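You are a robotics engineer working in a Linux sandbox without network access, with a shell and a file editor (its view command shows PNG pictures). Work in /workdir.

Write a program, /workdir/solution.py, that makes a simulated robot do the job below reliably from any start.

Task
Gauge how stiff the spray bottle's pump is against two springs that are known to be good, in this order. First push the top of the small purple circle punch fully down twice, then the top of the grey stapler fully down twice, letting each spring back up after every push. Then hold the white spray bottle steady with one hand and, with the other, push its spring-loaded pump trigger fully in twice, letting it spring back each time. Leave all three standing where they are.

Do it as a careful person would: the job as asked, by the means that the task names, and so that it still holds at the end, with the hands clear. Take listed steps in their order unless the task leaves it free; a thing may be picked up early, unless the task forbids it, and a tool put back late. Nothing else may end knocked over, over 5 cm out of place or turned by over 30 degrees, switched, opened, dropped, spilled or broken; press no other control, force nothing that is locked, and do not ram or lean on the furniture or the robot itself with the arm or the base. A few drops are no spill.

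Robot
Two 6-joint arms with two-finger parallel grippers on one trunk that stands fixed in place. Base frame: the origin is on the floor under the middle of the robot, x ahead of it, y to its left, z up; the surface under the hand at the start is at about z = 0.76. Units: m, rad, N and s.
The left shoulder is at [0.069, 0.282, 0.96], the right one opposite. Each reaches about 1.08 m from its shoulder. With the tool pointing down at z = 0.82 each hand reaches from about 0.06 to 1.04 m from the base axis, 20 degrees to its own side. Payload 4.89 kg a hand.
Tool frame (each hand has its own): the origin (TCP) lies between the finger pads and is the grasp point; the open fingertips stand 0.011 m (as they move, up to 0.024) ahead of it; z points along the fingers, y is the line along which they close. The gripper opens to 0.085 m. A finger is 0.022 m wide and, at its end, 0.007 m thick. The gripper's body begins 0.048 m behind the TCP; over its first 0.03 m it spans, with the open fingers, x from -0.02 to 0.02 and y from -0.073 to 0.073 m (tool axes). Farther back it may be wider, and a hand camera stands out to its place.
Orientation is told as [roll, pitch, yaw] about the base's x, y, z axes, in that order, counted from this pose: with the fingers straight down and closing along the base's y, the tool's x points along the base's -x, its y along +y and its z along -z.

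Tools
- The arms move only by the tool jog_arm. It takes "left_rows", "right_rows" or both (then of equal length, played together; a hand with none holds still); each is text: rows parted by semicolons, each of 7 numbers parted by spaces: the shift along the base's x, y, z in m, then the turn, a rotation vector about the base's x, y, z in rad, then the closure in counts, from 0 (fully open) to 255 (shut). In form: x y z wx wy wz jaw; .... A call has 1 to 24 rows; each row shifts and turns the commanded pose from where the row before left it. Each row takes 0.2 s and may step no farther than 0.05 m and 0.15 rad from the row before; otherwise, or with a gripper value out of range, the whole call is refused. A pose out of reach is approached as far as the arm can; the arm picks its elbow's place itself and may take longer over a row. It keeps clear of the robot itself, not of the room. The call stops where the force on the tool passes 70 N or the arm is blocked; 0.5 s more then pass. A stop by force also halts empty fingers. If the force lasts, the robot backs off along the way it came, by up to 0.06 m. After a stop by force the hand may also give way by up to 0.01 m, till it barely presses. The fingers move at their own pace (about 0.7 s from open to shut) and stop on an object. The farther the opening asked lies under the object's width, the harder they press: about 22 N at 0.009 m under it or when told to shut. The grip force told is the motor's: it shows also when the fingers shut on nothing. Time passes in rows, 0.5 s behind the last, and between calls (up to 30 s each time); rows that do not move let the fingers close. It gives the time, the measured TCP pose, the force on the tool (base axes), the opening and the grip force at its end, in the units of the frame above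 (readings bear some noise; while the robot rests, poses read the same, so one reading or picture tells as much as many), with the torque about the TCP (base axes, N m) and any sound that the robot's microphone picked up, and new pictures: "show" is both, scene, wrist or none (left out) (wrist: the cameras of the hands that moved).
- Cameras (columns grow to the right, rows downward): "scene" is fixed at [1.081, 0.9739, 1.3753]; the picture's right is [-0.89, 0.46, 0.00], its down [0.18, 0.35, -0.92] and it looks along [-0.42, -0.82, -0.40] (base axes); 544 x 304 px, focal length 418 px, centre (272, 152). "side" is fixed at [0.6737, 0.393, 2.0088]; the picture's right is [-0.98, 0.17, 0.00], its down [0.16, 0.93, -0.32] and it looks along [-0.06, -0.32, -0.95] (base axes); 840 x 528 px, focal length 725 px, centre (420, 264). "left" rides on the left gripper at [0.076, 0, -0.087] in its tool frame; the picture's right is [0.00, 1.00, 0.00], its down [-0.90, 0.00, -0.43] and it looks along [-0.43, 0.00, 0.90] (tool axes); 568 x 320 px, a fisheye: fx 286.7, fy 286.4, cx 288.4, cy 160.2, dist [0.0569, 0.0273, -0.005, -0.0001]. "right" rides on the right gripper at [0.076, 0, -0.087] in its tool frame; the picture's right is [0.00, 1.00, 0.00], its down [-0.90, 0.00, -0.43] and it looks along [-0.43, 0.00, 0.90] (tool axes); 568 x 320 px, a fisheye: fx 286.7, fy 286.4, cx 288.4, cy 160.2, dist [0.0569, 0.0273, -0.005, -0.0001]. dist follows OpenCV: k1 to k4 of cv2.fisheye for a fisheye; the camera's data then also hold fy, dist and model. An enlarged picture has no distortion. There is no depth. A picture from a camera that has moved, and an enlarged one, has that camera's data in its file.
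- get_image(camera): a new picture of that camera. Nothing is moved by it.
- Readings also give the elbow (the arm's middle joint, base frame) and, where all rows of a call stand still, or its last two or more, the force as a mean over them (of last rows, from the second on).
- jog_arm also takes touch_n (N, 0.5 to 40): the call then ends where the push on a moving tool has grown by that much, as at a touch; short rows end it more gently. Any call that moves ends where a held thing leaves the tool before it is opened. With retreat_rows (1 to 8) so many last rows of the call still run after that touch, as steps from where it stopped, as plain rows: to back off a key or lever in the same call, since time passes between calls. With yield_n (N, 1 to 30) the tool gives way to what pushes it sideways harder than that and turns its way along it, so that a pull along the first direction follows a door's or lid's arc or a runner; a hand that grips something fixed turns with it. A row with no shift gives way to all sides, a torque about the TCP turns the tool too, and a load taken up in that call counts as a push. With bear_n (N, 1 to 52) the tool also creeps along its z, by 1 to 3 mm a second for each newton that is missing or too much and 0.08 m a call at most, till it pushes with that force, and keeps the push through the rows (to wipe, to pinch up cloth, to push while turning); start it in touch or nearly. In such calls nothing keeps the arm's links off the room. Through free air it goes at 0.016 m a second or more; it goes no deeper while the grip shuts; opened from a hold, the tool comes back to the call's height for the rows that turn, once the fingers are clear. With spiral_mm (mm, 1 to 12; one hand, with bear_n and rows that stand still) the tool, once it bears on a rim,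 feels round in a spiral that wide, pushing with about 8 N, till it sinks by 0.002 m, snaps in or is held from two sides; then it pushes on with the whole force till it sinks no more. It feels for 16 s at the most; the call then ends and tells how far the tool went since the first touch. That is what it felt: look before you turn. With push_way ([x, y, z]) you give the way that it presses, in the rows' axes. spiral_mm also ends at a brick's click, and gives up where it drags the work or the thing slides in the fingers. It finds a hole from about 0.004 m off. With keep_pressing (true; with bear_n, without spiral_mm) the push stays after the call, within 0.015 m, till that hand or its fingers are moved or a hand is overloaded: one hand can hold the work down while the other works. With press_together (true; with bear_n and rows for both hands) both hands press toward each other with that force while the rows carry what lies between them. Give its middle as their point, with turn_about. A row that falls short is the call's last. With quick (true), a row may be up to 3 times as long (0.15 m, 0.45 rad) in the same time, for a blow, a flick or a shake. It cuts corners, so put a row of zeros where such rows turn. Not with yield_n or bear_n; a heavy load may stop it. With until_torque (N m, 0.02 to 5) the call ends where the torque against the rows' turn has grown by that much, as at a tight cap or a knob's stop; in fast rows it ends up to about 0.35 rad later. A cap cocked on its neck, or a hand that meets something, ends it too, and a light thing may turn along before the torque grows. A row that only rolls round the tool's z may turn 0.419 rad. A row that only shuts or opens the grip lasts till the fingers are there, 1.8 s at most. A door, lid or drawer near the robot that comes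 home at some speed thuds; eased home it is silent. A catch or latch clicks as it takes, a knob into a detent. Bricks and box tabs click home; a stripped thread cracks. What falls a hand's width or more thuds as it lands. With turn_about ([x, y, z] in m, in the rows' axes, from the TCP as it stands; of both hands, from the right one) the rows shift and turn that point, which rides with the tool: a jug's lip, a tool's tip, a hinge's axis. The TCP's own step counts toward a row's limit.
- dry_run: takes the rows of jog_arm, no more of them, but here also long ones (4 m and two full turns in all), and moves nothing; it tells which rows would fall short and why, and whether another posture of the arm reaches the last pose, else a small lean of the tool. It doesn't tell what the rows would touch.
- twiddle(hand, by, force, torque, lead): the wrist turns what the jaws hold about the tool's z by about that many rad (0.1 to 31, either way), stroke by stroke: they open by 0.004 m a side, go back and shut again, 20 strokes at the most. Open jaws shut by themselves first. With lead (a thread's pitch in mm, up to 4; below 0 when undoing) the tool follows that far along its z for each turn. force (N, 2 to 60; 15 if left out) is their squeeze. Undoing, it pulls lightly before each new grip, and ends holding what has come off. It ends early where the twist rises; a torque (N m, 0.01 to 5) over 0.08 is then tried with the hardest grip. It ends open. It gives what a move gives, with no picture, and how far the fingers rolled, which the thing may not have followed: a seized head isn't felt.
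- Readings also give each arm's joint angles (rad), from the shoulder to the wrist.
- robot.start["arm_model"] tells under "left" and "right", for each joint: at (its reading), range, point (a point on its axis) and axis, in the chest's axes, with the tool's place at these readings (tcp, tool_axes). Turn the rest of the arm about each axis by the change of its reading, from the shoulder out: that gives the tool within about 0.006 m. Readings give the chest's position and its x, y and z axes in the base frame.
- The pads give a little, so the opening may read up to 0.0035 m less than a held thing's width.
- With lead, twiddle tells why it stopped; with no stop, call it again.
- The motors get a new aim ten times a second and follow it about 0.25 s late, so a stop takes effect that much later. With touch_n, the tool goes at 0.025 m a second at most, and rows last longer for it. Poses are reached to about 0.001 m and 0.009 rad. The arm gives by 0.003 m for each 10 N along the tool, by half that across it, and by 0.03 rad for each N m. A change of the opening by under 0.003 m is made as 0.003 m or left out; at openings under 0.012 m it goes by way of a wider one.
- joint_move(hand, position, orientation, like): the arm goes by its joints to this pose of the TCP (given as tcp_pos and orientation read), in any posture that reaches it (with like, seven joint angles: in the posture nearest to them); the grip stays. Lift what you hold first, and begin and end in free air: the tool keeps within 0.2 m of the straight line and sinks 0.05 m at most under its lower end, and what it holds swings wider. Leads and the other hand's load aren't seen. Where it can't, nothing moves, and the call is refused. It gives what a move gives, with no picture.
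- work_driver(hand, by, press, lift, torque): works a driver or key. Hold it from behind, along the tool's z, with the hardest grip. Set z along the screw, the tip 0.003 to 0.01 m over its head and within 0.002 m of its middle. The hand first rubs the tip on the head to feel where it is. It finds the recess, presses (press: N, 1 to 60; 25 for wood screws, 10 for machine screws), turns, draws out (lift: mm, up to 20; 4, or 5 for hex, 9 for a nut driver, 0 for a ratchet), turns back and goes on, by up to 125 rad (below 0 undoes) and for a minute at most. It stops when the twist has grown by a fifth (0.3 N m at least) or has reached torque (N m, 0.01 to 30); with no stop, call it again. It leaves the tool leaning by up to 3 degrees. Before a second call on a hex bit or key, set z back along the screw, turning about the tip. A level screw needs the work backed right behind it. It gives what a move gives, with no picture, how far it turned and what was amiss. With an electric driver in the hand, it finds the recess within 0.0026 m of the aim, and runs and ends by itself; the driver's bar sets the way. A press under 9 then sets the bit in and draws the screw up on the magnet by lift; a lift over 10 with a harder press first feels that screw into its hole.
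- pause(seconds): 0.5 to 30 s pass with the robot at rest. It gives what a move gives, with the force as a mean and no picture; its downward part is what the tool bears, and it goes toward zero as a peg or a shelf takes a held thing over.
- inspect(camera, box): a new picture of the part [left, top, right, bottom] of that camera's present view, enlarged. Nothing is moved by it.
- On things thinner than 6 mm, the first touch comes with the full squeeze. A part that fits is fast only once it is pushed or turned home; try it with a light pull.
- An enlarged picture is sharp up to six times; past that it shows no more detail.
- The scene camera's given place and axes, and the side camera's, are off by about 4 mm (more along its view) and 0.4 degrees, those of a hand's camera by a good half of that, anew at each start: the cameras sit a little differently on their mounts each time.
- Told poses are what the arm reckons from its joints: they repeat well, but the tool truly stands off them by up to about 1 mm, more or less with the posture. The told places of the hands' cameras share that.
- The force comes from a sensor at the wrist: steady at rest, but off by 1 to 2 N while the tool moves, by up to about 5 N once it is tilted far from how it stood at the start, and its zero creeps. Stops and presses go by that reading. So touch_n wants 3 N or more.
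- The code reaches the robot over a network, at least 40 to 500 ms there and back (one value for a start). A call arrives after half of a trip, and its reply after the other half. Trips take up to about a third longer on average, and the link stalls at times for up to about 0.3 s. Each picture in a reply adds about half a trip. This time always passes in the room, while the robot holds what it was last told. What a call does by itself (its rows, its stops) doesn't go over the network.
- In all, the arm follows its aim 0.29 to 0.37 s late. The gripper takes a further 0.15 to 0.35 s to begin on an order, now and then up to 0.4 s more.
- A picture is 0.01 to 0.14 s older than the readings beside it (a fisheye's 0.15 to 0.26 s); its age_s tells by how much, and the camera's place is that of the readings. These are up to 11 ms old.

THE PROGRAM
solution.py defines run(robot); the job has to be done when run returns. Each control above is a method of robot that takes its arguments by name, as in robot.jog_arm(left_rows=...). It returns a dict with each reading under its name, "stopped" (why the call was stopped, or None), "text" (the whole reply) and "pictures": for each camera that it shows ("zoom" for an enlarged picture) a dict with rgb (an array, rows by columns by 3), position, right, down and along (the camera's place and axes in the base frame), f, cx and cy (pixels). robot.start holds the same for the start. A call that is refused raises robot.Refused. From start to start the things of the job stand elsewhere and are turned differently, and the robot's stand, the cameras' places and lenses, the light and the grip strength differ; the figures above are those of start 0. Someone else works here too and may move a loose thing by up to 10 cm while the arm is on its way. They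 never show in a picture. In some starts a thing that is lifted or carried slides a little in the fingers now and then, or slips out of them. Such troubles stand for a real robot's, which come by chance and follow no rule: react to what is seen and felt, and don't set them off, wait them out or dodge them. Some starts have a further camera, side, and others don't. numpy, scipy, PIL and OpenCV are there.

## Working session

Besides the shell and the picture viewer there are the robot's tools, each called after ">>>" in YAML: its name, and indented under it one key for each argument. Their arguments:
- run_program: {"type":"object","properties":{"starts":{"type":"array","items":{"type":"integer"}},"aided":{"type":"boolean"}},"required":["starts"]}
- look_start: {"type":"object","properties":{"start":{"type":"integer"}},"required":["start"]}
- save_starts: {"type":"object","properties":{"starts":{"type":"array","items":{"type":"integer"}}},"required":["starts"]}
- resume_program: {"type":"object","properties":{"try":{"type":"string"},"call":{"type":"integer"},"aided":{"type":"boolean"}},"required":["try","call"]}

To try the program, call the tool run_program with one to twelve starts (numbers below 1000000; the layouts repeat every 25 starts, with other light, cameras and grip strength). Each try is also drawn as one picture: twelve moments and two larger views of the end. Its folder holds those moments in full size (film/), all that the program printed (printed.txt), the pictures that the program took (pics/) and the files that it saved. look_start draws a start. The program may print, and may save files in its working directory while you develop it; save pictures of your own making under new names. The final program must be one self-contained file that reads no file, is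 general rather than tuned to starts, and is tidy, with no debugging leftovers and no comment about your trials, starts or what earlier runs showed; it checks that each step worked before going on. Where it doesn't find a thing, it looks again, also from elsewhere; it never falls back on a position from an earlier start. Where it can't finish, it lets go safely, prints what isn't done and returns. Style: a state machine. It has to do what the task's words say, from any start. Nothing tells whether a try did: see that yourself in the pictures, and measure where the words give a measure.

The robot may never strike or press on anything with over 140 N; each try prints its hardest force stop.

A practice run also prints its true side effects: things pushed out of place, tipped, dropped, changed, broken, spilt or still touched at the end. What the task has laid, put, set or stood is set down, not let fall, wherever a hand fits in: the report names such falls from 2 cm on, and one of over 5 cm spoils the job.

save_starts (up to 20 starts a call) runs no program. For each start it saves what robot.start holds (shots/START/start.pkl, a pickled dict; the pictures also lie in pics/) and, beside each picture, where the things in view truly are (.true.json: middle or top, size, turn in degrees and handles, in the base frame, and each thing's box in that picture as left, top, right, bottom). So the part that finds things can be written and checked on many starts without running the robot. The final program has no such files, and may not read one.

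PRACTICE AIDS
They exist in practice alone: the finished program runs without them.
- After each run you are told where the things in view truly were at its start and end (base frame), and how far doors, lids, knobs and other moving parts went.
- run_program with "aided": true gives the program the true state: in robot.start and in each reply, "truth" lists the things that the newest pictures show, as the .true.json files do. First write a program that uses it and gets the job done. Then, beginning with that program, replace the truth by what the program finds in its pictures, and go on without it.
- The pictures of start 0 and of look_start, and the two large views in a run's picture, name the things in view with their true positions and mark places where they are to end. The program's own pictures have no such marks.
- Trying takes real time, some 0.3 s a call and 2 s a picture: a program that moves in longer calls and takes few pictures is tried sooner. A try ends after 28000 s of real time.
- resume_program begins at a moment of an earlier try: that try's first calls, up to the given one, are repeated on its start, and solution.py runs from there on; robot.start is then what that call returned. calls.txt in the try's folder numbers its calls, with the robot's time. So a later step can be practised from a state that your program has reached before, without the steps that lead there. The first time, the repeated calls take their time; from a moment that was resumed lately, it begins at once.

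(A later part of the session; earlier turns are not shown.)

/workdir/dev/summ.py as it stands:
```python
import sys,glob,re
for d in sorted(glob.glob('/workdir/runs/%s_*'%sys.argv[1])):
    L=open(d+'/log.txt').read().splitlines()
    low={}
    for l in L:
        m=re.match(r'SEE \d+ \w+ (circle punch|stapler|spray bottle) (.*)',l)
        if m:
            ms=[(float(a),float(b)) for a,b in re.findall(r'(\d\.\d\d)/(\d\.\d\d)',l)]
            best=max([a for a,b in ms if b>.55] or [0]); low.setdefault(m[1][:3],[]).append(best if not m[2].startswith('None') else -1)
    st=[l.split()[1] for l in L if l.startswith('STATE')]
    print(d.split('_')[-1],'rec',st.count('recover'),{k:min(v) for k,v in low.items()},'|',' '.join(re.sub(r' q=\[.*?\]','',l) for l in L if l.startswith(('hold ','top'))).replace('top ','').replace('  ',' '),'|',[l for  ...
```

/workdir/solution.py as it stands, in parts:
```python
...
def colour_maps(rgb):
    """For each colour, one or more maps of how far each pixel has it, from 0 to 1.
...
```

>>> run_program:
  starts: [314,315,316,317,318,319,320,321,322,323,324]

```text
start 314: the program ran to its end; ended at 308 s after 177 calls; force stops 0; side effects: none; picture: runs/012_start314/film.png
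truly, at the start (base frame, m): punch lever middle [0.702, 0.05, 0.801], turned to -0.0 degrees (shut 0.0, open 8.0); stapler arm middle [0.705, 0.248, 0.801], turned to -0.0 degrees (shut 0.0, open 9.0); spray bottle middle [0.726, -0.056, 0.895], turned 114.0 degrees; spray bottle trigger middle [0.741, -0.09, 0.985], turned to -0.0 degrees (shut 0.0, open 20.0); stapler middle [0.705, 0.25, 0.776], turned -90.0 degrees; circle punch middle [0.705, 0.05, 0.775], turned -90.0 degrees; bone folder middle [0.893, 0.322, 0.763], turned -4.0 degrees; orange box blank middle [0.915, 0.435, 0.76], its own corners [[0.81, 0.501, 0.761], [0.804, 0.38, 0.761], [1.02, 0.369, 0.761], [1.026, 0.489, 0.761]], 100% lying open; swing-out ruler middle [0.869, -0.112, 0.773], turned to 0.0 degrees (shut 88.0, open 0.0)
truly, at the end (base frame, m): punch lever middle [0.703, 0.05, 0.801], turned to -0.0 degrees (shut 0.0, open 8.0); stapler arm middle [0.705, 0.247, 0.801], turned to -0.0 degrees (shut 0.0, open 9.0); spray bottle middle [0.726, -0.056, 0.895], turned 115.0 degrees; spray bottle trigger middle [0.742, -0.089, 0.985], turned to -0.0 degrees (shut 0.0, open 20.0)
truly, parts that move: punch lever turns from 0 (shut) to 8 (open) degrees: -0 at the start, -0 to 8.5 on the way, -0 at the end; stapler arm turns from 0 (shut) to 9 (open) degrees: -0 at the start, -0 to 9 on the way, -0 at the end; spray bottle trigger turns from 0 (shut) to 20 (open) degrees: -0 at the start, -0 to 20 on the way, -0 at the end; swing-out ruler turns from 88 (shut) to 0 (open) degrees: 0 at the start, 0 to 0 on the way, 0 at the end; clear guide rail turns from 0 (shut) to 92 (open) degrees: 91 at the start, 91 to 91 on the way, 91 at the end; punch ram slides from 0 (shut) to 11 (open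) mm: -0 at the start, -0 to -0 on the way, -0 at the end; orange ink pad lid turns from 0 (shut) to 150 (open) degrees: -0 at the start, -0 to -0 on the way, -0 at the end
circle punch: 2 full pushes of 11 mm, 16.6 N when fully in, 1.06 N/mm
stapler: 2 full pushes of 15 mm, 5.3 N when fully in, 0.26 N/mm
spray bottle: 2 full pushes of 11 mm, 12.1 N when fully in, 0.43 N/mm

start 315: the program ran to its end; ended at 304 s after 187 calls; force stops 0; side effects: none; picture: runs/012_start315/film.png
truly, at the start (base frame, m): punch lever middle [0.652, -0.05, 0.801], turned to -0.0 degrees (shut 0.0, open 8.0); stapler arm middle [0.655, 0.148, 0.801], turned to -0.0 degrees (shut 0.0, open 9.0); spray bottle middle [0.555, -0.489, 0.895], turned -135.0 degrees; spray bottle trigger middle [0.58, -0.463, 0.985], turned to -0.0 degrees (shut 0.0, open 20.0); stapler middle [0.655, 0.15, 0.776], turned -90.0 degrees; circle punch middle [0.655, -0.05, 0.775], turned -90.0 degrees; pulpboard coaster middle [0.785, -0.49, 0.761], turned -88.0 degrees; bone folder middle [0.843, 0.222, 0.763], turned -4.0 degrees; swing-out ruler middle [0.819, -0.212, 0.773], turned to 0.0 degrees (shut 88.0, open 0.0); rubber stamp middle [0.872, -0.505, 0.773], turned -81.0 degrees; note card middle [0.782, -0.635, 0.76], its own corners [[0.747, -0.57, 0.76], [0.74, -0.697, 0.76], [0.817, -0.701, 0.76], [0.823, -0.574, 0.76]], 100% lying open
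truly, at the end (base frame, m): punch lever middle [0.652, -0.05, 0.801], turned to -0.0 degrees (shut 0.0, open 8.0); stapler arm middle [0.655, 0.147, 0.801], turned to -0.0 degrees (shut 0.0, open 9.0); spray bottle middle [0.556, -0.49, 0.895], turned -134.0 degrees; spray bottle trigger middle [0.581, -0.464, 0.985], turned to -0.0 degrees (shut 0.0, open 20.0)
truly, parts that move: punch lever turns from 0 (shut) to 8 (open) degrees: -0 at the start, -0 to 8.5 on the way, -0 at the end; stapler arm turns from 0 (shut) to 9 (open) degrees: -0 at the start, -0 to 9 on the way, -0 at the end; spray bottle trigger turns from 0 (shut) to 20 (open) degrees: -0 at the start, -0 to 20 on the way, -0 at the end; swing-out ruler turns from 88 (shut) to 0 (open) degrees: 0 at the start, 0 to 0 on the way, 0 at the end; clear guide rail turns from 0 (shut) to 92 (open) degrees: 91 at the start, 91 to 91 on the way, 91 at the end; punch ram slides from 0 (shut) to 11 (open) mm: -0 at the start, -0 to -0 on the way, -0 at the end; orange ink pad lid turns from 0 (shut) to 150 (open) degrees: -0 at the start, -0 to -0 on the way, -0 at the end
circle punch: 2 full pushes of 11 mm, 15.6 N when fully in, 0.98 N/mm
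stapler: 2 full pushes of 16 mm, 5.5 N when fully in, 0.28 N/mm
spray bottle: 2 full pushes of 12 mm, 11.4 N when fully in, 0.40 N/mm

start 316: the program ran to its end; ended at 288 s after 183 calls; force stops 0; side effects: none; picture: runs/012_start316/film.png
truly, at the start (base frame, m): punch lever middle [0.652, 0.0, 0.801], turned to -0.0 degrees (shut 0.0, open 8.0); stapler arm middle [0.655, 0.198, 0.801], turned to -0.0 degrees (shut 0.0, open 9.0); spray bottle middle [0.588, -0.15, 0.895], turned 108.0 degrees; spray bottle trigger middle [0.599, -0.185, 0.985], turned to -0.0 degrees (shut 0.0, open 20.0); stapler middle [0.655, 0.2, 0.776], turned -90.0 degrees; swing-out ruler middle [0.819, -0.162, 0.773], turned to 0.0 degrees (shut 88.0, open 0.0); bone folder middle [0.843, 0.272, 0.763], turned -4.0 degrees; orange box blank middle [0.865, 0.385, 0.76], its own corners [[0.76, 0.451, 0.761], [0.754, 0.33, 0.761], [0.97, 0.319, 0.761], [0.976, 0.439, 0.761]], 100% lying open; pulpboard coaster middle [0.785, -0.44, 0.761], turned -88.0 degrees; circle punch middle [0.655, 0.0, 0.775], turned -90.0 degrees; folded paper slip middle [0.917, -0.301, 0.769], its own corners [[0.874, -0.282, 0.762], [0.909, -0.348, 0.762], [0.911, -0.347, 0.763], [0.876, -0.281, 0.763]], 52% lying open; paper offcut middle [0.905, -0.321, 0.76], its own corners [[0.841, -0.316, 0.76], [0.879, -0.38, 0.76], [0.969, -0.326, 0.76], [0.931, -0.262, 0.76]], 100% lying open; folded scrap paper middle [0.913, -0.312, 0.763], its own corners [[0.854, -0.289, 0.76], [0.906, -0.375, 0.76], [0.906, -0.375, 0.761], [0.855, -0.289, 0.761]], 51% lying open; rubber stamp middle [0.872, -0.455, 0.773], turned -81.0 degrees; clear guide rail middle [0.967, 0.148, 0.813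], turned to 91.0 degrees (shut 0.0, open 92.0); scored card base middle [0.86, 0.545, 0.76], its own corners [[0.75, 0.611, 0.761], [0.755, 0.471, 0.761], [0.97, 0.479, 0.761], [0.966, 0.618, 0.761]], 100% lying open
truly, at the end (base frame, m): punch lever middle [0.653, -0.001, 0.801], turned to -0.0 degrees (shut 0.0, open 8.0); stapler arm middle [0.655, 0.197, 0.801], turned to -0.0 degrees (shut 0.0, open 9.0); spray bottle middle [0.587, -0.149, 0.895], turned 108.0 degrees; spray bottle trigger middle [0.598, -0.184, 0.985], turned to -0.0 degrees (shut 0.0, open 20.0)
truly, parts that move: punch lever turns from 0 (shut) to 8 (open) degrees: -0 at the start, -0 to 8.5 on the way, -0 at the end; stapler arm turns from 0 (shut) to 9 (open) degrees: -0 at the start, -0 to 9 on the way, -0 at the end; spray bottle trigger turns from 0 (shut) to 20 (open) degrees: -0 at the start, -0 to 20 on the way, -0 at the end; swing-out ruler turns from 88 (shut) to 0 (open) degrees: 0 at the start, 0 to 0 on the way, 0 at the end; clear guide rail turns from 0 (shut) to 92 (open) degrees: 91 at the start, 91 to 91 on the way, 91 at the end; punch ram slides from 0 (shut) to 11 (open) mm: -0 at the start, -0 to -0 on the way, -0 at the end; orange ink pad lid turns from 0 (shut) to 150 (open) degrees: -0 at the start, -0 to -0 on the way, -0 at the end
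circle punch: 2 full pushes of 11 mm, 16.6 N when fully in, 1.05 N/mm
stapler: 2 full pushes of 15 mm, 5.8 N when fully in, 0.28 N/mm
spray bottle: 2 full pushes of 11 mm, 12.1 N when fully in, 0.30 N/mm

start 317: the program ran to its end; ended at 327 s after 179 calls; force stops 0; side effects: none; picture: runs/012_start317/film.png
truly, at the start (base frame, m): punch lever middle [0.652, 0.0, 0.801], turned to -0.0 degrees (shut 0.0, open 8.0); stapler arm middle [0.655, 0.198, 0.801], turned to -0.0 degrees (shut 0.0, open 9.0); spray bottle middle [0.681, -0.366, 0.895], turned -111.0 degrees; spray bottle trigger middle [0.694, -0.332, 0.985], turned to -0.0 degrees (shut 0.0, open 20.0); stapler middle [0.655, 0.2, 0.776], turned -90.0 degrees; bone folder middle [0.843, 0.272, 0.763], turned -4.0 degrees; circle punch middle [0.655, 0.0, 0.775], turned -90.0 degrees; orange box blank middle [0.865, 0.385, 0.76], its own corners [[0.76, 0.451, 0.761], [0.754, 0.33, 0.761], [0.97, 0.319, 0.761], [0.976, 0.439, 0.761]], 100% lying open; clear guide rail middle [0.967, 0.148, 0.813], turned to 91.0 degrees (shut 0.0, open 92.0); pulpboard coaster middle [0.785, -0.44, 0.761], turned -88.0 degrees; swing-out ruler middle [0.819, -0.162, 0.773], turned to 0.0 degrees (shut 88.0, open 0.0); scored card base middle [0.86, 0.545, 0.76], its own corners [[0.75, 0.611, 0.761], [0.755, 0.471, 0.761], [0.97, 0.479, 0.761], [0.966, 0.618, 0.761]], 100% lying open
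truly, at the end (base frame, m): punch lever middle [0.653, 0.0, 0.801], turned to -0.0 degrees (shut 0.0, open 8.0); stapler arm middle [0.655, 0.197, 0.801], turned to -0.0 degrees (shut 0.0, open 9.0); spray bottle middle [0.681, -0.368, 0.895], turned -111.0 degrees; spray bottle trigger middle [0.694, -0.334, 0.985], turned to -0.0 degrees (shut 0.0, open 20.0)
truly, parts that move: punch lever turns from 0 (shut) to 8 (open) degrees: -0 at the start, -0 to 8.5 on the way, -0 at the end; stapler arm turns from 0 (shut) to 9 (open) degrees: -0 at the start, -0 to 9 on the way, -0 at the end; spray bottle trigger turns from 0 (shut) to 20 (open) degrees: -0 at the start, -0 to 20 on the way, -0 at the end; clear guide rail turns from 0 (shut) to 92 (open) degrees: 91 at the start, 91 to 91 on the way, 91 at the end; swing-out ruler turns from 88 (shut) to 0 (open) degrees: 0 at the start, 0 to 0 on the way, 0 at the end; punch ram slides from 0 (shut) to 11 (open) mm: -0 at the start, -0 to -0 on the way, -0 at the end; orange ink pad lid turns from 0 (shut) to 150 (open) degrees: -0 at the start, -0 to -0 on the way, -0 at the end; black ink pad lid turns from 0 (shut) to 150 (open) degrees: -0 at the start, -0 to -0 on the way, -0 at the end
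circle punch: 2 full pushes of 11 mm, 15.8 N when fully in, 0.96 N/mm
stapler: 2 full pushes of 15 mm, 5.3 N when fully in, 0.26 N/mm
spray bottle: 2 full pushes of 12 mm, 10.8 N when fully in, 0.34 N/mm

start 318: the program ran to its end; ended at 317 s after 179 calls; force stops 0; side effects: none; picture: runs/012_start318/film.png
truly, at the start (base frame, m): punch lever middle [0.602, 0.05, 0.801], turned to -0.0 degrees (shut 0.0, open 8.0); stapler arm middle [0.605, 0.248, 0.801], turned to -0.0 degrees (shut 0.0, open 9.0); spray bottle middle [0.612, -0.386, 0.895], turned -41.0 degrees; spray bottle trigger middle [0.584, -0.362, 0.985], turned to -0.0 degrees (shut 0.0, open 20.0); stapler middle [0.605, 0.25, 0.776], turned -90.0 degrees; bone folder middle [0.793, 0.322, 0.763], turned -4.0 degrees; circle punch middle [0.605, 0.05, 0.775], turned -90.0 degrees; clear guide rail middle [0.917, 0.198, 0.813], turned to 91.0 degrees (shut 0.0, open 92.0); orange box blank middle [0.815, 0.435, 0.76], its own corners [[0.71, 0.501, 0.761], [0.704, 0.38, 0.761], [0.92, 0.369, 0.761], [0.926, 0.489, 0.761]], 100% lying open; grid sheet middle [0.848, 0.051, 0.76], its own corners [[0.708, 0.267, 0.76], [0.708, -0.165, 0.76], [0.988, -0.165, 0.76], [0.988, 0.267, 0.76]], 100% lying open; scoring board middle [0.916, 0.083, 0.774], turned -90.0 degrees; white box blank middle [0.92, 0.082, 0.779], its own corners [[0.8, 0.114, 0.779], [0.83, -0.003, 0.779], [1.039, 0.05, 0.779], [1.01, 0.167, 0.779]], 100% lying open; swing-out ruler middle [0.769, -0.112, 0.773], turned to 0.0 degrees (shut 88.0, open 0.0); pulpboard coaster middle [0.735, -0.39, 0.761], turned -88.0 degrees; paper offcut middle [0.855, -0.271, 0.76], its own corners [[0.791, -0.266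, 0.76], [0.829, -0.33, 0.76], [0.919, -0.276, 0.76], [0.881, -0.212, 0.76]], 100% lying open; scored card base middle [0.81, 0.595, 0.76], its own corners [[0.7, 0.661, 0.761], [0.705, 0.521, 0.761], [0.92, 0.529, 0.761], [0.916, 0.668, 0.761]], 100% lying open
truly, at the end (base frame, m): punch lever middle [0.603, 0.05, 0.801], turned to -0.0 degrees (shut 0.0, open 8.0); stapler arm middle [0.605, 0.247, 0.801], turned to -0.0 degrees (shut 0.0, open 9.0); spray bottle middle [0.612, -0.387, 0.895], turned -42.0 degrees; spray bottle trigger middle [0.584, -0.363, 0.985], turned to -0.0 degrees (shut 0.0, open 20.0)
truly, parts that move: punch lever turns from 0 (shut) to 8 (open) degrees: -0 at the start, -0 to 8.5 on the way, -0 at the end; stapler arm turns from 0 (shut) to 9 (open) degrees: -0 at the start, -0 to 9 on the way, -0 at the end; spray bottle trigger turns from 0 (shut) to 20 (open) degrees: -0 at the start, -0 to 20 on the way, -0 at the end; clear guide rail turns from 0 (shut) to 92 (open) degrees: 91 at the start, 91 to 91 on the way, 91 at the end; swing-out ruler turns from 88 (shut) to 0 (open) degrees: 0 at the start, 0 to 0 on the way, 0 at the end; punch ram slides from 0 (shut) to 11 (open) mm: -0 at the start, -0 to -0 on the way, -0 at the end; orange ink pad lid turns from 0 (shut) to 150 (open) degrees: -0 at the start, -0 to -0 on the way, -0 at the end
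circle punch: 2 full pushes of 11 mm, 14.8 N when fully in, 0.85 N/mm
stapler: 2 full pushes of 15 mm, 5.3 N when fully in, 0.28 N/mm
spray bottle: 2 full pushes of 11 mm, 12.2 N when fully in, 0.38 N/mm

start 319: the program ran to its end; ended at 294 s after 189 calls; force stops 0; side effects: none; picture: runs/012_start319/film.png
truly, at the start (base frame, m): punch lever middle [0.652, -0.05, 0.801], turned to -0.0 degrees (shut 0.0, open 8.0); stapler arm middle [0.655, 0.148, 0.801], turned to -0.0 degrees (shut 0.0, open 9.0); spray bottle middle [0.656, -0.43, 0.895], turned -157.0 degrees; spray bottle trigger middle [0.69, -0.416, 0.985], turned to -0.0 degrees (shut 0.0, open 20.0); stapler middle [0.655, 0.15, 0.776], turned -90.0 degrees; punch ram middle [0.629, -0.05, 0.785], slid to -0.0 (shut 0.0, open 0.011); circle punch middle [0.655, -0.05, 0.775], turned -90.0 degrees; pulpboard coaster middle [0.785, -0.49, 0.761], turned -88.0 degrees; bone folder middle [0.843, 0.222, 0.763], turned -4.0 degrees; swing-out ruler middle [0.819, -0.212, 0.773], turned to 0.0 degrees (shut 88.0, open 0.0); rubber stamp middle [0.872, -0.505, 0.773], turned -81.0 degrees; paper offcut middle [0.905, -0.371, 0.76], its own corners [[0.841, -0.366, 0.76], [0.879, -0.43, 0.76], [0.969, -0.376, 0.76], [0.931, -0.312, 0.76]], 100% lying open; folded paper slip middle [0.917, -0.351, 0.769], its own corners [[0.874, -0.332, 0.762], [0.909, -0.398, 0.762], [0.911, -0.397, 0.763], [0.876, -0.331, 0.763]], 52% lying open; folded scrap paper middle [0.913, -0.362, 0.763], its own corners [[0.854, -0.339, 0.76], [0.906, -0.425, 0.76], [0.906, -0.425, 0.761], [0.855, -0.339, 0.761]], 51% lying open; rubber stamp middle [0.857, -0.588, 0.773], turned -111.0 degrees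; note card middle [0.782, -0.635, 0.76], its own corners [[0.747, -0.57, 0.76], [0.74, -0.697, 0.76], [0.817, -0.701, 0.76], [0.823, -0.574, 0.76]], 100% lying open
truly, at the end (base frame, m): punch lever middle [0.653, -0.05, 0.801], turned to -0.0 degrees (shut 0.0, open 8.0); stapler arm middle [0.655, 0.147, 0.801], turned to -0.0 degrees (shut 0.0, open 9.0); spray bottle middle [0.655, -0.431, 0.895], turned -158.0 degrees; spray bottle trigger middle [0.689, -0.417, 0.985], turned to -0.0 degrees (shut 0.0, open 20.0)
truly, parts that move: punch lever turns from 0 (shut) to 8 (open) degrees: -0 at the start, -0 to 8.5 on the way, -0 at the end; stapler arm turns from 0 (shut) to 9 (open) degrees: -0 at the start, -0 to 9 on the way, -0 at the end; spray bottle trigger turns from 0 (shut) to 20 (open) degrees: -0 at the start, -0 to 20 on the way, -0 at the end; punch ram slides from 0 (shut) to 11 (open) mm: -0 at the start, -0 to 9.5 on the way, -0 at the end; swing-out ruler turns from 88 (shut) to 0 (open) degrees: 0 at the start, 0 to 0 on the way, 0 at the end; clear guide rail turns from 0 (shut) to 92 (open) degrees: 91 at the start, 91 to 91 on the way, 91 at the end; orange ink pad lid turns from 0 (shut) to 150 (open) degrees: -0 at the start, -0 to -0 on the way, -0 at the end
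circle punch: 2 full pushes of 11 mm, 15.5 N when fully in, 0.96 N/mm
stapler: 2 full pushes of 16 mm, 5.1 N when fully in, 0.22 N/mm
spray bottle: 2 full pushes of 12 mm, 11.8 N when fully in, 0.55 N/mm

start 320: the program ran to its end; ended at 341 s after 181 calls; force stops 0; side effects: none; picture: runs/012_start320/film.png
truly, at the start (base frame, m): punch lever middle [0.652, 0.0, 0.801], turned to -0.0 degrees (shut 0.0, open 8.0); stapler arm middle [0.655, 0.198, 0.801], turned to -0.0 degrees (shut 0.0, open 9.0); spray bottle middle [0.639, -0.315, 0.895], turned -109.0 degrees; spray bottle trigger middle [0.65, -0.28, 0.985], turned to -0.0 degrees (shut 0.0, open 20.0); stapler middle [0.655, 0.2, 0.776], turned -90.0 degrees; circle punch middle [0.655, 0.0, 0.775], turned -90.0 degrees; pulpboard coaster middle [0.785, -0.44, 0.761], turned -88.0 degrees; swing-out ruler middle [0.819, -0.162, 0.773], turned to 0.0 degrees (shut 88.0, open 0.0); bone folder middle [0.843, 0.272, 0.763], turned -4.0 degrees; rubber stamp middle [0.872, -0.455, 0.773], turned -81.0 degrees; note card middle [0.782, -0.585, 0.76], its own corners [[0.747, -0.52, 0.76], [0.74, -0.647, 0.76], [0.817, -0.651, 0.76], [0.823, -0.524, 0.76]], 100% lying open; paper offcut middle [0.905, -0.321, 0.76], its own corners [[0.841, -0.316, 0.76], [0.879, -0.38, 0.76], [0.969, -0.326, 0.76], [0.931, -0.262, 0.76]], 100% lying open; folded paper slip middle [0.917, -0.301, 0.769], its own corners [[0.874, -0.282, 0.762], [0.909, -0.348, 0.762], [0.911, -0.347, 0.763], [0.876, -0.281, 0.763]], 52% lying open; folded scrap paper middle [0.913, -0.312, 0.763], its own corners [[0.854, -0.289, 0.76], [0.906, -0.375, 0.76], [0.906, -0.375, 0.761], [0.855, -0.289, 0.761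]], 51% lying open; rubber stamp middle [0.857, -0.538, 0.773], turned -111.0 degrees
truly, at the end (base frame, m): punch lever middle [0.654, -0.001, 0.801], turned to -0.0 degrees (shut 0.0, open 8.0); stapler arm middle [0.655, 0.197, 0.801], turned to -0.0 degrees (shut 0.0, open 9.0); spray bottle middle [0.639, -0.317, 0.895], turned -108.0 degrees; spray bottle trigger middle [0.65, -0.283, 0.985], turned to -0.0 degrees (shut 0.0, open 20.0)
truly, parts that move: punch lever turns from 0 (shut) to 8 (open) degrees: -0 at the start, -0 to 8.5 on the way, -0 at the end; stapler arm turns from 0 (shut) to 9 (open) degrees: -0 at the start, -0 to 9 on the way, -0 at the end; spray bottle trigger turns from 0 (shut) to 20 (open) degrees: -0 at the start, -0 to 20 on the way, -0 at the end; swing-out ruler turns from 88 (shut) to 0 (open) degrees: 0 at the start, 0 to 0 on the way, 0 at the end; clear guide rail turns from 0 (shut) to 92 (open) degrees: 91 at the start, 91 to 91 on the way, 91 at the end; punch ram slides from 0 (shut) to 11 (open) mm: -0 at the start, -0 to -0 on the way, -0 at the end; orange ink pad lid turns from 0 (shut) to 150 (open) degrees: -0 at the start, -0 to -0 on the way, -0 at the end
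circle punch: 2 full pushes of 11 mm, 15.0 N when fully in, 0.84 N/mm
stapler: 2 full pushes of 15 mm, 5.7 N when fully in, 0.29 N/mm
spray bottle: 2 full pushes of 12 mm, 10.7 N when fully in, 0.36 N/mm

start 321: the program ran to its end; ended at 297 s after 178 calls; force stops 0; side effects: none; picture: runs/012_start321/film.png
truly, at the start (base frame, m): punch lever middle [0.702, 0.0, 0.801], turned to -0.0 degrees (shut 0.0, open 8.0); stapler arm middle [0.705, 0.198, 0.801], turned to -0.0 degrees (shut 0.0, open 9.0); spray bottle middle [0.573, -0.073, 0.895], turned -113.0 degrees; spray bottle trigger middle [0.587, -0.039, 0.985], turned to -0.0 degrees (shut 0.0, open 20.0); stapler middle [0.705, 0.2, 0.776], turned -90.0 degrees; bone folder middle [0.893, 0.272, 0.763], turned -4.0 degrees; circle punch middle [0.705, 0.0, 0.775], turned -90.0 degrees; orange box blank middle [0.915, 0.385, 0.76], its own corners [[0.81, 0.451, 0.761], [0.804, 0.33, 0.761], [1.02, 0.319, 0.761], [1.026, 0.439, 0.761]], 100% lying open; clear guide rail middle [1.017, 0.148, 0.813], turned to 91.0 degrees (shut 0.0, open 92.0)
truly, at the end (base frame, m): punch lever middle [0.702, 0.0, 0.801], turned to -0.0 degrees (shut 0.0, open 8.0); stapler arm middle [0.705, 0.197, 0.801], turned to -0.0 degrees (shut 0.0, open 9.0); spray bottle middle [0.572, -0.074, 0.895], turned -113.0 degrees; spray bottle trigger middle [0.587, -0.041, 0.985], turned to -0.0 degrees (shut 0.0, open 20.0)
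truly, parts that move: punch lever turns from 0 (shut) to 8 (open) degrees: -0 at the start, -0 to 8.5 on the way, -0 at the end; stapler arm turns from 0 (shut) to 9 (open) degrees: -0 at the start, -0 to 9 on the way, -0 at the end; spray bottle trigger turns from 0 (shut) to 20 (open) degrees: -0 at the start, -0 to 20 on the way, -0 at the end; clear guide rail turns from 0 (shut) to 92 (open) degrees: 91 at the start, 91 to 91 on the way, 91 at the end; swing-out ruler turns from 88 (shut) to 0 (open) degrees: 0 at the start, 0 to 0 on the way, 0 at the end; punch ram slides from 0 (shut) to 11 (open) mm: -0 at the start, -0 to -0 on the way, -0 at the end
circle punch: 2 full pushes of 11 mm, 15.4 N when fully in, 0.93 N/mm
stapler: 2 full pushes of 16 mm, 5.6 N when fully in, 0.28 N/mm
spray bottle: 2 full pushes of 11 mm, 12.2 N when fully in, 0.50 N/mm

start 322: the program ran to its end; ended at 291 s after 178 calls; force stops 0; side effects: none; picture: runs/012_start322/film.png
truly, at the start (base frame, m): punch lever middle [0.602, 0.0, 0.801], turned to -0.0 degrees (shut 0.0, open 8.0); stapler arm middle [0.605, 0.198, 0.801], turned to -0.0 degrees (shut 0.0, open 9.0); spray bottle middle [0.499, -0.002, 0.895], turned -102.0 degrees; spray bottle trigger middle [0.506, 0.034, 0.985], turned to -0.0 degrees (shut 0.0, open 20.0); circle punch middle [0.605, 0.0, 0.775], turned -90.0 degrees; swing-out ruler middle [0.769, -0.162, 0.773], turned to 0.0 degrees (shut 88.0, open 0.0); stapler middle [0.605, 0.2, 0.776], turned -90.0 degrees; grid sheet middle [0.848, 0.001, 0.76], its own corners [[0.708, 0.217, 0.76], [0.708, -0.215, 0.76], [0.988, -0.215, 0.76], [0.988, 0.217, 0.76]], 100% lying open; bone folder middle [0.793, 0.272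, 0.763], turned -4.0 degrees; folded paper slip middle [0.867, -0.301, 0.769], its own corners [[0.824, -0.282, 0.762], [0.859, -0.348, 0.762], [0.861, -0.347, 0.763], [0.826, -0.281, 0.763]], 52% lying open; pulpboard coaster middle [0.735, -0.44, 0.761], turned -88.0 degrees; paper offcut middle [0.855, -0.321, 0.76], its own corners [[0.791, -0.316, 0.76], [0.829, -0.38, 0.76], [0.919, -0.326, 0.76], [0.881, -0.262, 0.76]], 100% lying open; folded scrap paper middle [0.863, -0.312, 0.763], its own corners [[0.804, -0.289, 0.76], [0.856, -0.375, 0.76], [0.856, -0.375, 0.761], [0.805, -0.289, 0.761]], 51% lying open
truly, at the end (base frame, m): punch lever middle [0.603, 0.0, 0.801], turned to -0.0 degrees (shut 0.0, open 8.0); stapler arm middle [0.605, 0.197, 0.801], turned to -0.0 degrees (shut 0.0, open 9.0); spray bottle middle [0.498, -0.003, 0.895], turned -102.0 degrees; spray bottle trigger middle [0.506, 0.033, 0.985], turned to -0.0 degrees (shut 0.0, open 20.0)
truly, parts that move: punch lever turns from 0 (shut) to 8 (open) degrees: -0 at the start, -0 to 8.5 on the way, -0 at the end; stapler arm turns from 0 (shut) to 9 (open) degrees: -0 at the start, -0 to 9 on the way, -0 at the end; spray bottle trigger turns from 0 (shut) to 20 (open) degrees: -0 at the start, -0 to 20 on the way, -0 at the end; swing-out ruler turns from 88 (shut) to 0 (open) degrees: 0 at the start, 0 to 0 on the way, 0 at the end; clear guide rail turns from 0 (shut) to 92 (open) degrees: 91 at the start, 91 to 91 on the way, 91 at the end; punch ram slides from 0 (shut) to 11 (open) mm: -0 at the start, -0 to -0 on the way, -0 at the end
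circle punch: 2 full pushes of 12 mm, 15.2 N when fully in, 0.81 N/mm
stapler: 2 full pushes of 15 mm, 5.6 N when fully in, 0.26 N/mm
spray bottle: 2 full pushes of 11 mm, 12.7 N when fully in, 0.45 N/mm

start 323: the program ran to its end; ended at 306 s after 176 calls; force stops 0; side effects: none; picture: runs/012_start323/film.png
truly, at the start (base frame, m): punch lever middle [0.702, 0.0, 0.801], turned to -0.0 degrees (shut 0.0, open 8.0); stapler arm middle [0.705, 0.198, 0.801], turned to -0.0 degrees (shut 0.0, open 9.0); spray bottle middle [0.762, -0.307, 0.895], turned -35.0 degrees; spray bottle trigger middle [0.732, -0.286, 0.985], turned to -0.0 degrees (shut 0.0, open 20.0); stapler middle [0.705, 0.2, 0.776], turned -90.0 degrees; circle punch middle [0.705, 0.0, 0.775], turned -90.0 degrees; swing-out ruler middle [0.869, -0.162, 0.773], turned to 0.0 degrees (shut 88.0, open 0.0); bone folder middle [0.893, 0.272, 0.763], turned -4.0 degrees
truly, at the end (base frame, m): punch lever middle [0.703, 0.0, 0.801], turned to -0.0 degrees (shut 0.0, open 8.0); stapler arm middle [0.705, 0.197, 0.801], turned to -0.0 degrees (shut 0.0, open 9.0); spray bottle middle [0.762, -0.308, 0.895], turned -34.0 degrees; spray bottle trigger middle [0.732, -0.288, 0.985], turned to -0.0 degrees (shut 0.0, open 20.0)
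truly, parts that move: punch lever turns from 0 (shut) to 8 (open) degrees: -0 at the start, -0 to 8.5 on the way, -0 at the end; stapler arm turns from 0 (shut) to 9 (open) degrees: -0 at the start, -0 to 9 on the way, -0 at the end; spray bottle trigger turns from 0 (shut) to 20 (open) degrees: -0 at the start, -0 to 20 on the way, -0 at the end; swing-out ruler turns from 88 (shut) to 0 (open) degrees: 0 at the start, 0 to 0 on the way, 0 at the end; clear guide rail turns from 0 (shut) to 92 (open) degrees: 91 at the start, 91 to 91 on the way, 91 at the end; punch ram slides from 0 (shut) to 11 (open) mm: -0 at the start, -0 to -0 on the way, -0 at the end; orange ink pad lid turns from 0 (shut) to 150 (open) degrees: -0 at the start, -0 to -0 on the way, -0 at the end
circle punch: 2 full pushes of 11 mm, 15.2 N when fully in, 0.93 N/mm
stapler: 2 full pushes of 16 mm, 5.5 N when fully in, 0.26 N/mm
spray bottle: 2 full pushes of 11 mm, 11.7 N when fully in, 0.43 N/mm

start 324: the program ran to its end; ended at 281 s after 171 calls; force stops 0; side effects: none; picture: runs/012_start324/film.png
truly, at the start (base frame, m): punch lever middle [0.652, 0.05, 0.801], turned to -0.0 degrees (shut 0.0, open 8.0); stapler arm middle [0.655, 0.248, 0.801], turned to -0.0 degrees (shut 0.0, open 9.0); spray bottle middle [0.571, -0.103, 0.895], turned 49.0 degrees; spray bottle trigger middle [0.547, -0.131, 0.985], turned to -0.0 degrees (shut 0.0, open 20.0); punch ram middle [0.63, 0.05, 0.785], slid to -0.0 (shut 0.0, open 0.011); stapler middle [0.655, 0.25, 0.776], turned -90.0 degrees; circle punch middle [0.655, 0.05, 0.775], turned -90.0 degrees; swing-out ruler middle [0.819, -0.112, 0.773], turned to 0.0 degrees (shut 88.0, open 0.0); pulpboard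 coaster middle [0.785, -0.39, 0.761], turned -88.0 degrees; folded paper slip middle [0.917, -0.251, 0.769], its own corners [[0.874, -0.232, 0.762], [0.909, -0.298, 0.762], [0.911, -0.297, 0.763], [0.876, -0.231, 0.763]], 52% lying open; paper offcut middle [0.905, -0.271, 0.76], its own corners [[0.841, -0.266, 0.76], [0.879, -0.33, 0.76], [0.969, -0.276, 0.76], [0.931, -0.212, 0.76]], 100% lying open; folded scrap paper middle [0.913, -0.262, 0.763], its own corners [[0.854, -0.239, 0.76], [0.906, -0.325, 0.76], [0.906, -0.325, 0.761], [0.855, -0.239, 0.761]], 51% lying open
truly, at the end (base frame, m): punch lever middle [0.653, 0.05, 0.801], turned to -0.0 degrees (shut 0.0, open 8.0); stapler arm middle [0.655, 0.247, 0.801], turned to -0.0 degrees (shut 0.0, open 9.0); spray bottle middle [0.575, -0.102, 0.895], turned 49.0 degrees; spray bottle trigger middle [0.551, -0.13, 0.985], turned to -0.0 degrees (shut 0.0, open 20.0)
truly, parts that move: punch lever turns from 0 (shut) to 8 (open) degrees: -0 at the start, -0 to 8.5 on the way, -0 at the end; stapler arm turns from 0 (shut) to 9 (open) degrees: -0 at the start, -0 to 9 on the way, -0 at the end; spray bottle trigger turns from 0 (shut) to 20 (open) degrees: -0 at the start, -0 to 20 on the way, -0 at the end; punch ram slides from 0 (shut) to 11 (open) mm: -0 at the start, -0 to 9.5 on the way, -0 at the end; swing-out ruler turns from 88 (shut) to 0 (open) degrees: 0 at the start, 0 to 0 on the way, 0 at the end; clear guide rail turns from 0 (shut) to 92 (open) degrees: 91 at the start, 91 to 91 on the way, 91 at the end
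circle punch: 2 full pushes of 11 mm, 14.7 N when fully in, 0.87 N/mm
stapler: 2 full pushes of 16 mm, 5.3 N when fully in, 0.24 N/mm
spray bottle: 2 full pushes of 12 mm, 10.5 N when fully in, 0.38 N/mm
```

```bash
cd /workdir/dev; cat mk.py force_carry.py dbg.py; python3 summ.py 012
```

```text
import sys
r=lambda f:open('/workdir/dev/'+f).read().strip('\n')+'\n'
s='\n\n'.join(r(f) for f in ('p1_geom.py','p2_things.py','p3_arm.py','p4_plan.py','p5_see.py','p6_rig.py','p7_job.py'))
if 'final' in sys.argv:
    import re
    s=''.join(l for l in s.splitlines(True) if '#DBG' not in l); s=re.sub(r'\n{4,}','\n\n\n',s)
else:
    s+=open('/workdir/dev/dbg.py').read()
    for f in sys.argv[1:]: s+=open('/workdir/dev/'+f).read()
open('/workdir/solution.py','w').write(s)
_init=Job.__init__
def init(s,r):
    _init(s,r)
    for t in (PUNCH,STAPLER): s.pushes[t]=[Push(0,0,0)]*2
Job.__init__=init
_pump=Planner.pumping; _first=[]
def pump(s,place):
    if not _first: _first.append(place)
    if place_change(_first[0],place)[0]<0.07: return None
    return _pump(s,place)
Planner.pumping=pump


import pickle
_log=[]
def DBG(*a):
    def f(x):
        if isinstance(x,Stance):
            z=x.poses[-1][:3,2]; return '%s hd%4.0f pit%3.0f q=%s c%.2f'%(x.hand,np.degrees(np.arctan2(z[1],z[0])),np.degrees(-np.arcsin(z[2])),np.round(x.joints[-1],2),x.cost)
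        return str(x)
    open('log.txt','a').write(' '.join(map(f,a))+'\n')
_n=[0,None]
def SEEN(tag,views,thing,place,job):
    if views is not _n[1]:
        _n[0]+=1; _n[1]=views
        pickle.dump(dict(tag=tag,views=[dict(picture=v.picture,centres=v.centres+v.eye,radii=v.radii) for v in views],places={t.name:p for t,p in job.places.items()}),open('look%02d.pkl'%_n[0],'wb'))
    L=sorted(LOG,key=lambda l:-l[2]); txt=''
    if L:
        txt=' '.join('%.2f/%.2f'%(s.match,s.seen) for s in L[0][1])+' rank %.2f'%L[0][2]
        p0=max(L[0][1],key=lambda s:s.match).place
        rest=[l for l in L if (lambda c:c[0]>.02 or c[1]>.3)(place_change(p0,max(l[1],key=lambda s:s.match).place))]
        if rest: txt+=' next %.2f'%rest[0][2]
    DBG('SEE',_n[0],tag,thing.name,None if place is None else '%.4f %.4f %.1f'%(place[0],place[1],np.degrees(wrapped(place[2]))),txt); LOG.clear()
class Spy:
    def __init__(s,r): s.r=r; s.start=r.start; s.Refused=r.Refused
    def __getattr__(s,n):
        def call(**k):
            o=getattr(s.r,n)(**k)
            for line in o['text'].split('\n'):
                if any(w in line for w in ('short','stopped','reach','heard')): DBG('!',n,line[:250])
            return o
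        return call
_run=run
def run(robot): _run(Spy(robot))
start314 rec 0 {'spr': 0.52, 'cir': 0.75, 'sta': 0.82} | left hd 45 pit 78 c0.54 left hd  0 pit 90 c0.00 hold left hd  0 pit 75 c0.02 push right hd 180 pit 18 c0.14 | [] clicks 4
start315 rec 0 {'spr': 0.67, 'cir': 0.75, 'sta': 0.79} | left hd  0 pit 90 c0.03 left hd  0 pit 90 c0.00 hold right hd  0 pit 75 c0.05 push left hd-142 pit 24 c0.35 | [] clicks 4
start316 rec 0 {'spr': 0.74, 'cir': 0.78, 'sta': 0.81} | left hd  0 pit 90 c0.08 left hd  0 pit 90 c0.00 hold left hd  0 pit 75 c0.01 push right hd 180 pit 18 c0.04 | [] clicks 4
start317 rec 0 {'spr': 0.7, 'cir': 0.78, 'sta': 0.82} | left hd  0 pit 90 c0.04 left hd  0 pit 90 c0.00 hold right hd  0 pit 75 c0.06 push left hd-158 pit 24 c0.18 | [] clicks 4
start318 rec 0 {'spr': 0.71, 'cir': 0.78, 'sta': 0.83} | left hd  0 pit 90 c0.04 left hd  0 pit 90 c0.00 hold right hd  0 pit 75 c0.01 push left hd 180 pit 18 c0.02 | [] clicks 4
start319 rec 0 {'spr': 0.68, 'cir': 0.81, 'sta': 0.78} | left hd  0 pit 90 c0.03 left hd  0 pit 90 c0.00 hold right hd  0 pit 75 c0.01 push left hd -98 pit 18 c1.74 | [] clicks 4
start320 rec 0 {'spr': 0.74, 'cir': 0.78, 'sta': 0.78} | left hd  0 pit 90 c0.04 left hd  0 pit 90 c0.00 hold right hd  0 pit 75 c0.06 push left hd-158 pit 24 c0.17 | [] clicks 4
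start321 rec 0 {'spr': 0.85, 'cir': 0.81, 'sta': 0.81} | left hd 45 pit 78 c0.60 left hd  0 pit 90 c0.00 hold right hd  0 pit 75 c0.02 push left hd 165 pit 18 c0.13 | [] clicks 4
start322 rec 0 {'spr': 0.72, 'cir': -1, 'sta': 0.82} | right hd  0 pit 66 c2.26 left hd  0 pit 90 c0.00 hold right hd  0 pit 75 c0.03 push left hd 158 pit 18 c0.16 | [] clicks 4
start323 rec 0 {'spr': 0.64, 'cir': 0.78, 'sta': 0.8} | left hd  0 pit 90 c0.04 left hd  0 pit 90 c0.00 hold right hd  0 pit 90 c0.06 push left hd 180 pit 18 c0.02 | [] clicks 4
start324 rec 0 {'spr': 0.7, 'cir': 0.74, 'sta': 0.8} | left hd  0 pit 90 c0.04 left hd  0 pit 90 c0.00 hold left hd  0 pit 75 c0.05 push right hd 180 pit 24 c0.11 | [] clicks 4
```

View /workdir/runs/012_start322/film.png

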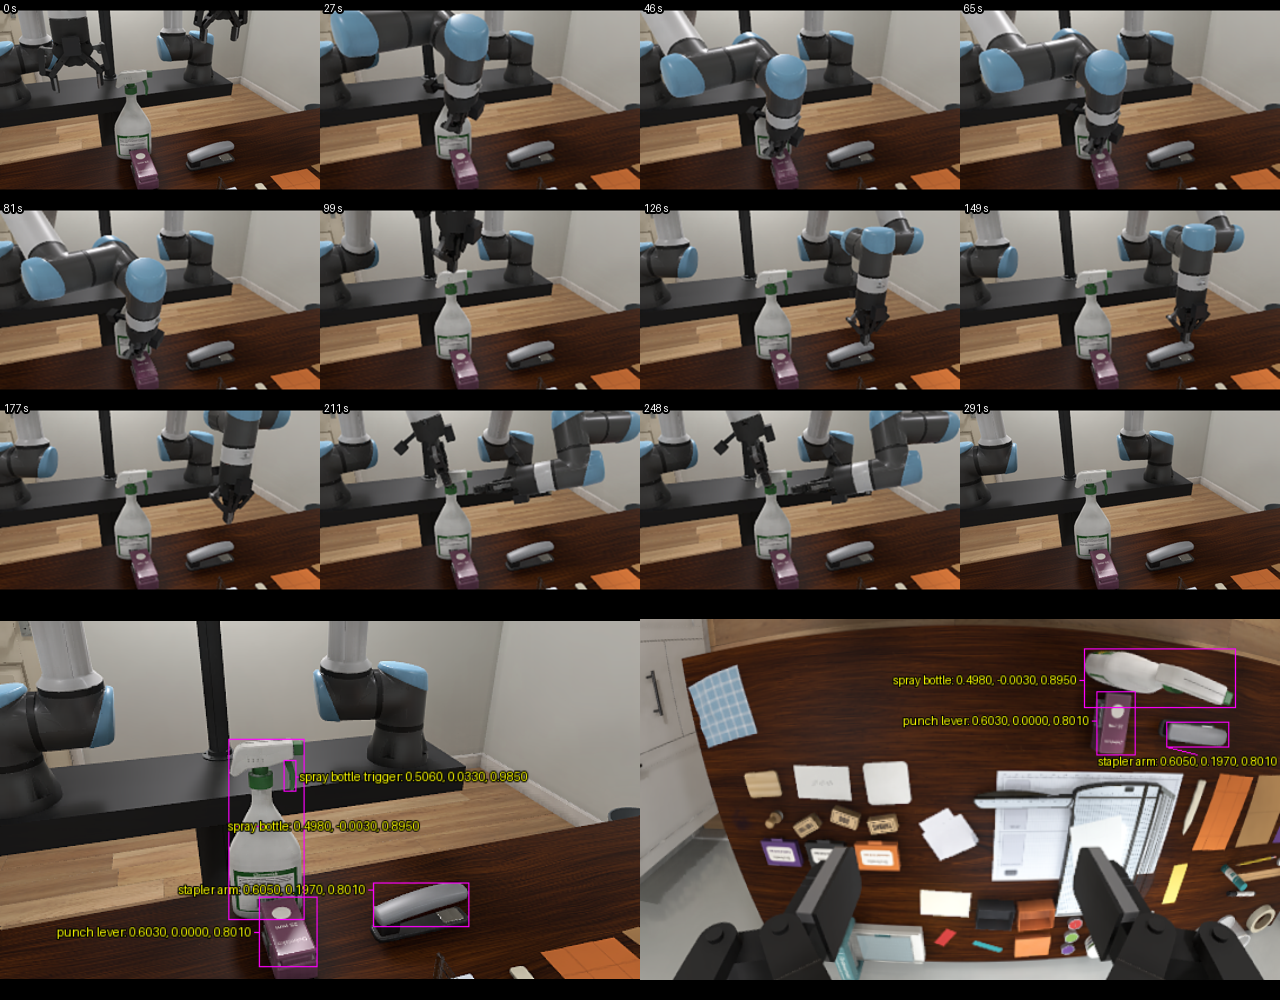

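```bash
cd /workdir/runs; grep SEE 012_start322/log.txt; echo; grep SEE 012_start314/log.txt; ls 012_start314
```

```text
SEE 1 find spray bottle 0.4944 -0.0129 77.8 0.81/1.00 0.81/1.00 rank 0.74
SEE 1 find circle punch 0.6003 -0.0086 179.4 0.77/0.97 0.78/0.99 rank 0.70
SEE 1 find stapler 0.6020 0.1946 90.0 0.78/1.00 0.82/1.00 rank 0.73 next 0.63
SEE 2 again spray bottle 0.4962 -0.0061 78.9 0.79/1.00 0.80/1.00 rank 0.82
SEE 2 again circle punch 0.6027 -0.0017 -180.0 0.77/0.98 0.80/1.00 rank 0.81
SEE 3 again spray bottle 0.4937 -0.0023 79.9 0.80/1.00 0.65/0.56 rank 0.76
SEE 3 again circle punch 0.6027 -0.0017 179.1 0.77/0.85 0.87/0.75 rank 0.81 next 0.42
SEE 4 again spray bottle 0.4948 -0.0115 78.5 0.80/1.00 0.00/0.11 rank 0.77
SEE 4 again circle punch None 
SEE 5 again spray bottle 0.4979 -0.0020 79.9 0.82/0.53 0.72/0.76 rank 0.73
SEE 5 again stapler 0.6041 0.1957 89.4 0.76/1.00 0.82/1.00 rank 0.82 next 0.59
SEE 6 again spray bottle 0.4979 -0.0020 80.5 0.00/0.15 0.72/0.76 rank 0.65
SEE 6 again stapler 0.6047 0.1961 89.8 0.73/1.00 0.82/1.00 rank 0.80 next 0.64
SEE 7 again spray bottle 0.4975 -0.0028 79.9 0.00/0.11 0.72/0.76 rank 0.66
SEE 7 again stapler 0.6063 0.1991 89.7 0.66/0.86 0.83/0.92 rank 0.77 next 0.57
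SEE 8 again spray bottle 0.4963 -0.0055 78.3 0.81/1.00 0.89/1.00 rank 0.87
SEE 9 again spray bottle 0.4969 -0.0055 78.3 0.81/1.00 0.89/1.00 rank 0.87
SEE 10 again spray bottle 0.4964 -0.0065 78.2 0.80/1.00 0.81/0.95 rank 0.83
SEE 11 find spray bottle 0.4945 -0.0130 77.8 0.79/1.00 0.82/1.00 rank 0.73
SEE 11 find circle punch 0.6024 -0.0071 -180.0 0.78/0.99 0.78/1.00 rank 0.71
SEE 11 find stapler 0.6026 0.1938 89.6 0.78/1.00 0.82/1.00 rank 0.73 next 0.65

SEE 1 find spray bottle 0.7218 -0.0538 -69.8 0.56/1.00 0.53/0.84 rank 0.49
SEE 1 find circle punch 0.7061 0.0510 -180.0 0.79/1.00 0.78/0.88 rank 0.71
SEE 1 find stapler 0.7076 0.2509 90.4 0.79/1.00 0.82/1.00 rank 0.73 next 0.65
SEE 2 again spray bottle 0.7212 -0.0538 -69.8 0.86/0.22 0.52/0.84 rank 0.52
SEE 2 again circle punch 0.7055 0.0485 179.9 0.84/1.00 0.78/0.88 rank 0.83
SEE 3 again spray bottle 0.7212 -0.0538 -69.8 0.00/0.08 0.53/0.85 rank 0.52
SEE 3 again circle punch 0.7055 0.0502 -179.9 0.79/1.00 0.79/0.88 rank 0.81
SEE 4 again spray bottle 0.7214 -0.0538 -69.4 0.00/0.02 0.54/0.83 rank 0.53
SEE 4 again circle punch 0.7055 0.0498 179.5 0.70/0.62 0.75/0.69 rank 0.71
SEE 5 again spray bottle 0.7214 -0.0538 -69.4 0.67/0.24 0.53/0.83 rank 0.52
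SEE 5 again stapler 0.7076 0.2523 90.4 0.74/1.00 0.82/1.00 rank 0.81 next 0.57
SEE 6 again spray bottle 0.7214 -0.0538 -68.9 0.00/0.06 0.52/0.84 rank 0.51
SEE 6 again stapler 0.7075 0.2509 90.7 0.74/1.00 0.83/1.00 rank 0.81 next 0.57
SEE 7 again spray bottle 0.7212 -0.0538 -69.4 0.00/0.00 0.52/0.84 rank 0.51
SEE 7 again stapler 0.7086 0.2510 90.5 0.78/0.86 0.82/0.92 rank 0.82
SEE 8 again spray bottle 0.7249 -0.0502 -66.9 0.78/1.00 0.54/0.83 rank 0.70
SEE 9 again spray bottle 0.7239 -0.0498 -65.3 0.68/1.00 0.51/0.85 rank 0.65
SEE 10 again spray bottle 0.7274 -0.0563 -65.6 0.67/0.97 0.54/0.76 rank 0.65
SEE 11 find spray bottle 0.7215 -0.0532 -68.8 0.57/1.00 0.52/0.82 rank 0.49
SEE 11 find circle punch 0.7077 0.0520 179.9 0.79/1.00 0.79/0.87 rank 0.71
SEE 11 find stapler 0.7082 0.2505 90.0 0.78/1.00 0.82/1.00 rank 0.73 next 0.65
calls.txt
film
film.png
log.txt
look01.pkl
look02.pkl
look03.pkl
look04.pkl
look05.pkl
look06.pkl
look07.pkl
look08.pkl
look09.pkl
look10.pkl
look11.pkl
pics
printed.txt
solution.py
```

```bash
cd /workdir/dev; python3 -c "
import pickle,cv2,numpy as np
exec(open('/workdir/solution.py').read().split('import pickle')[0])
d=pickle.load(open('/workdir/runs/012_start314/look01.pkl','rb'))
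rows=[]
for v in d['views']:
    rgb=v['picture']['rgb']; m=colour_maps(rgb)
    a=np.dstack([m['pale'][1],m['green'][0],m['pale'][0]])*255
    rows.append(np.hstack([rgb,a.astype(np.uint8)]))
cv2.imwrite('v.png',cv2.resize(np.vstack(rows)[...,::-1],None,fx=1.4,fy=1.4,interpolation=cv2.INTER_CUBIC))
"
```

```text
(no output)
```

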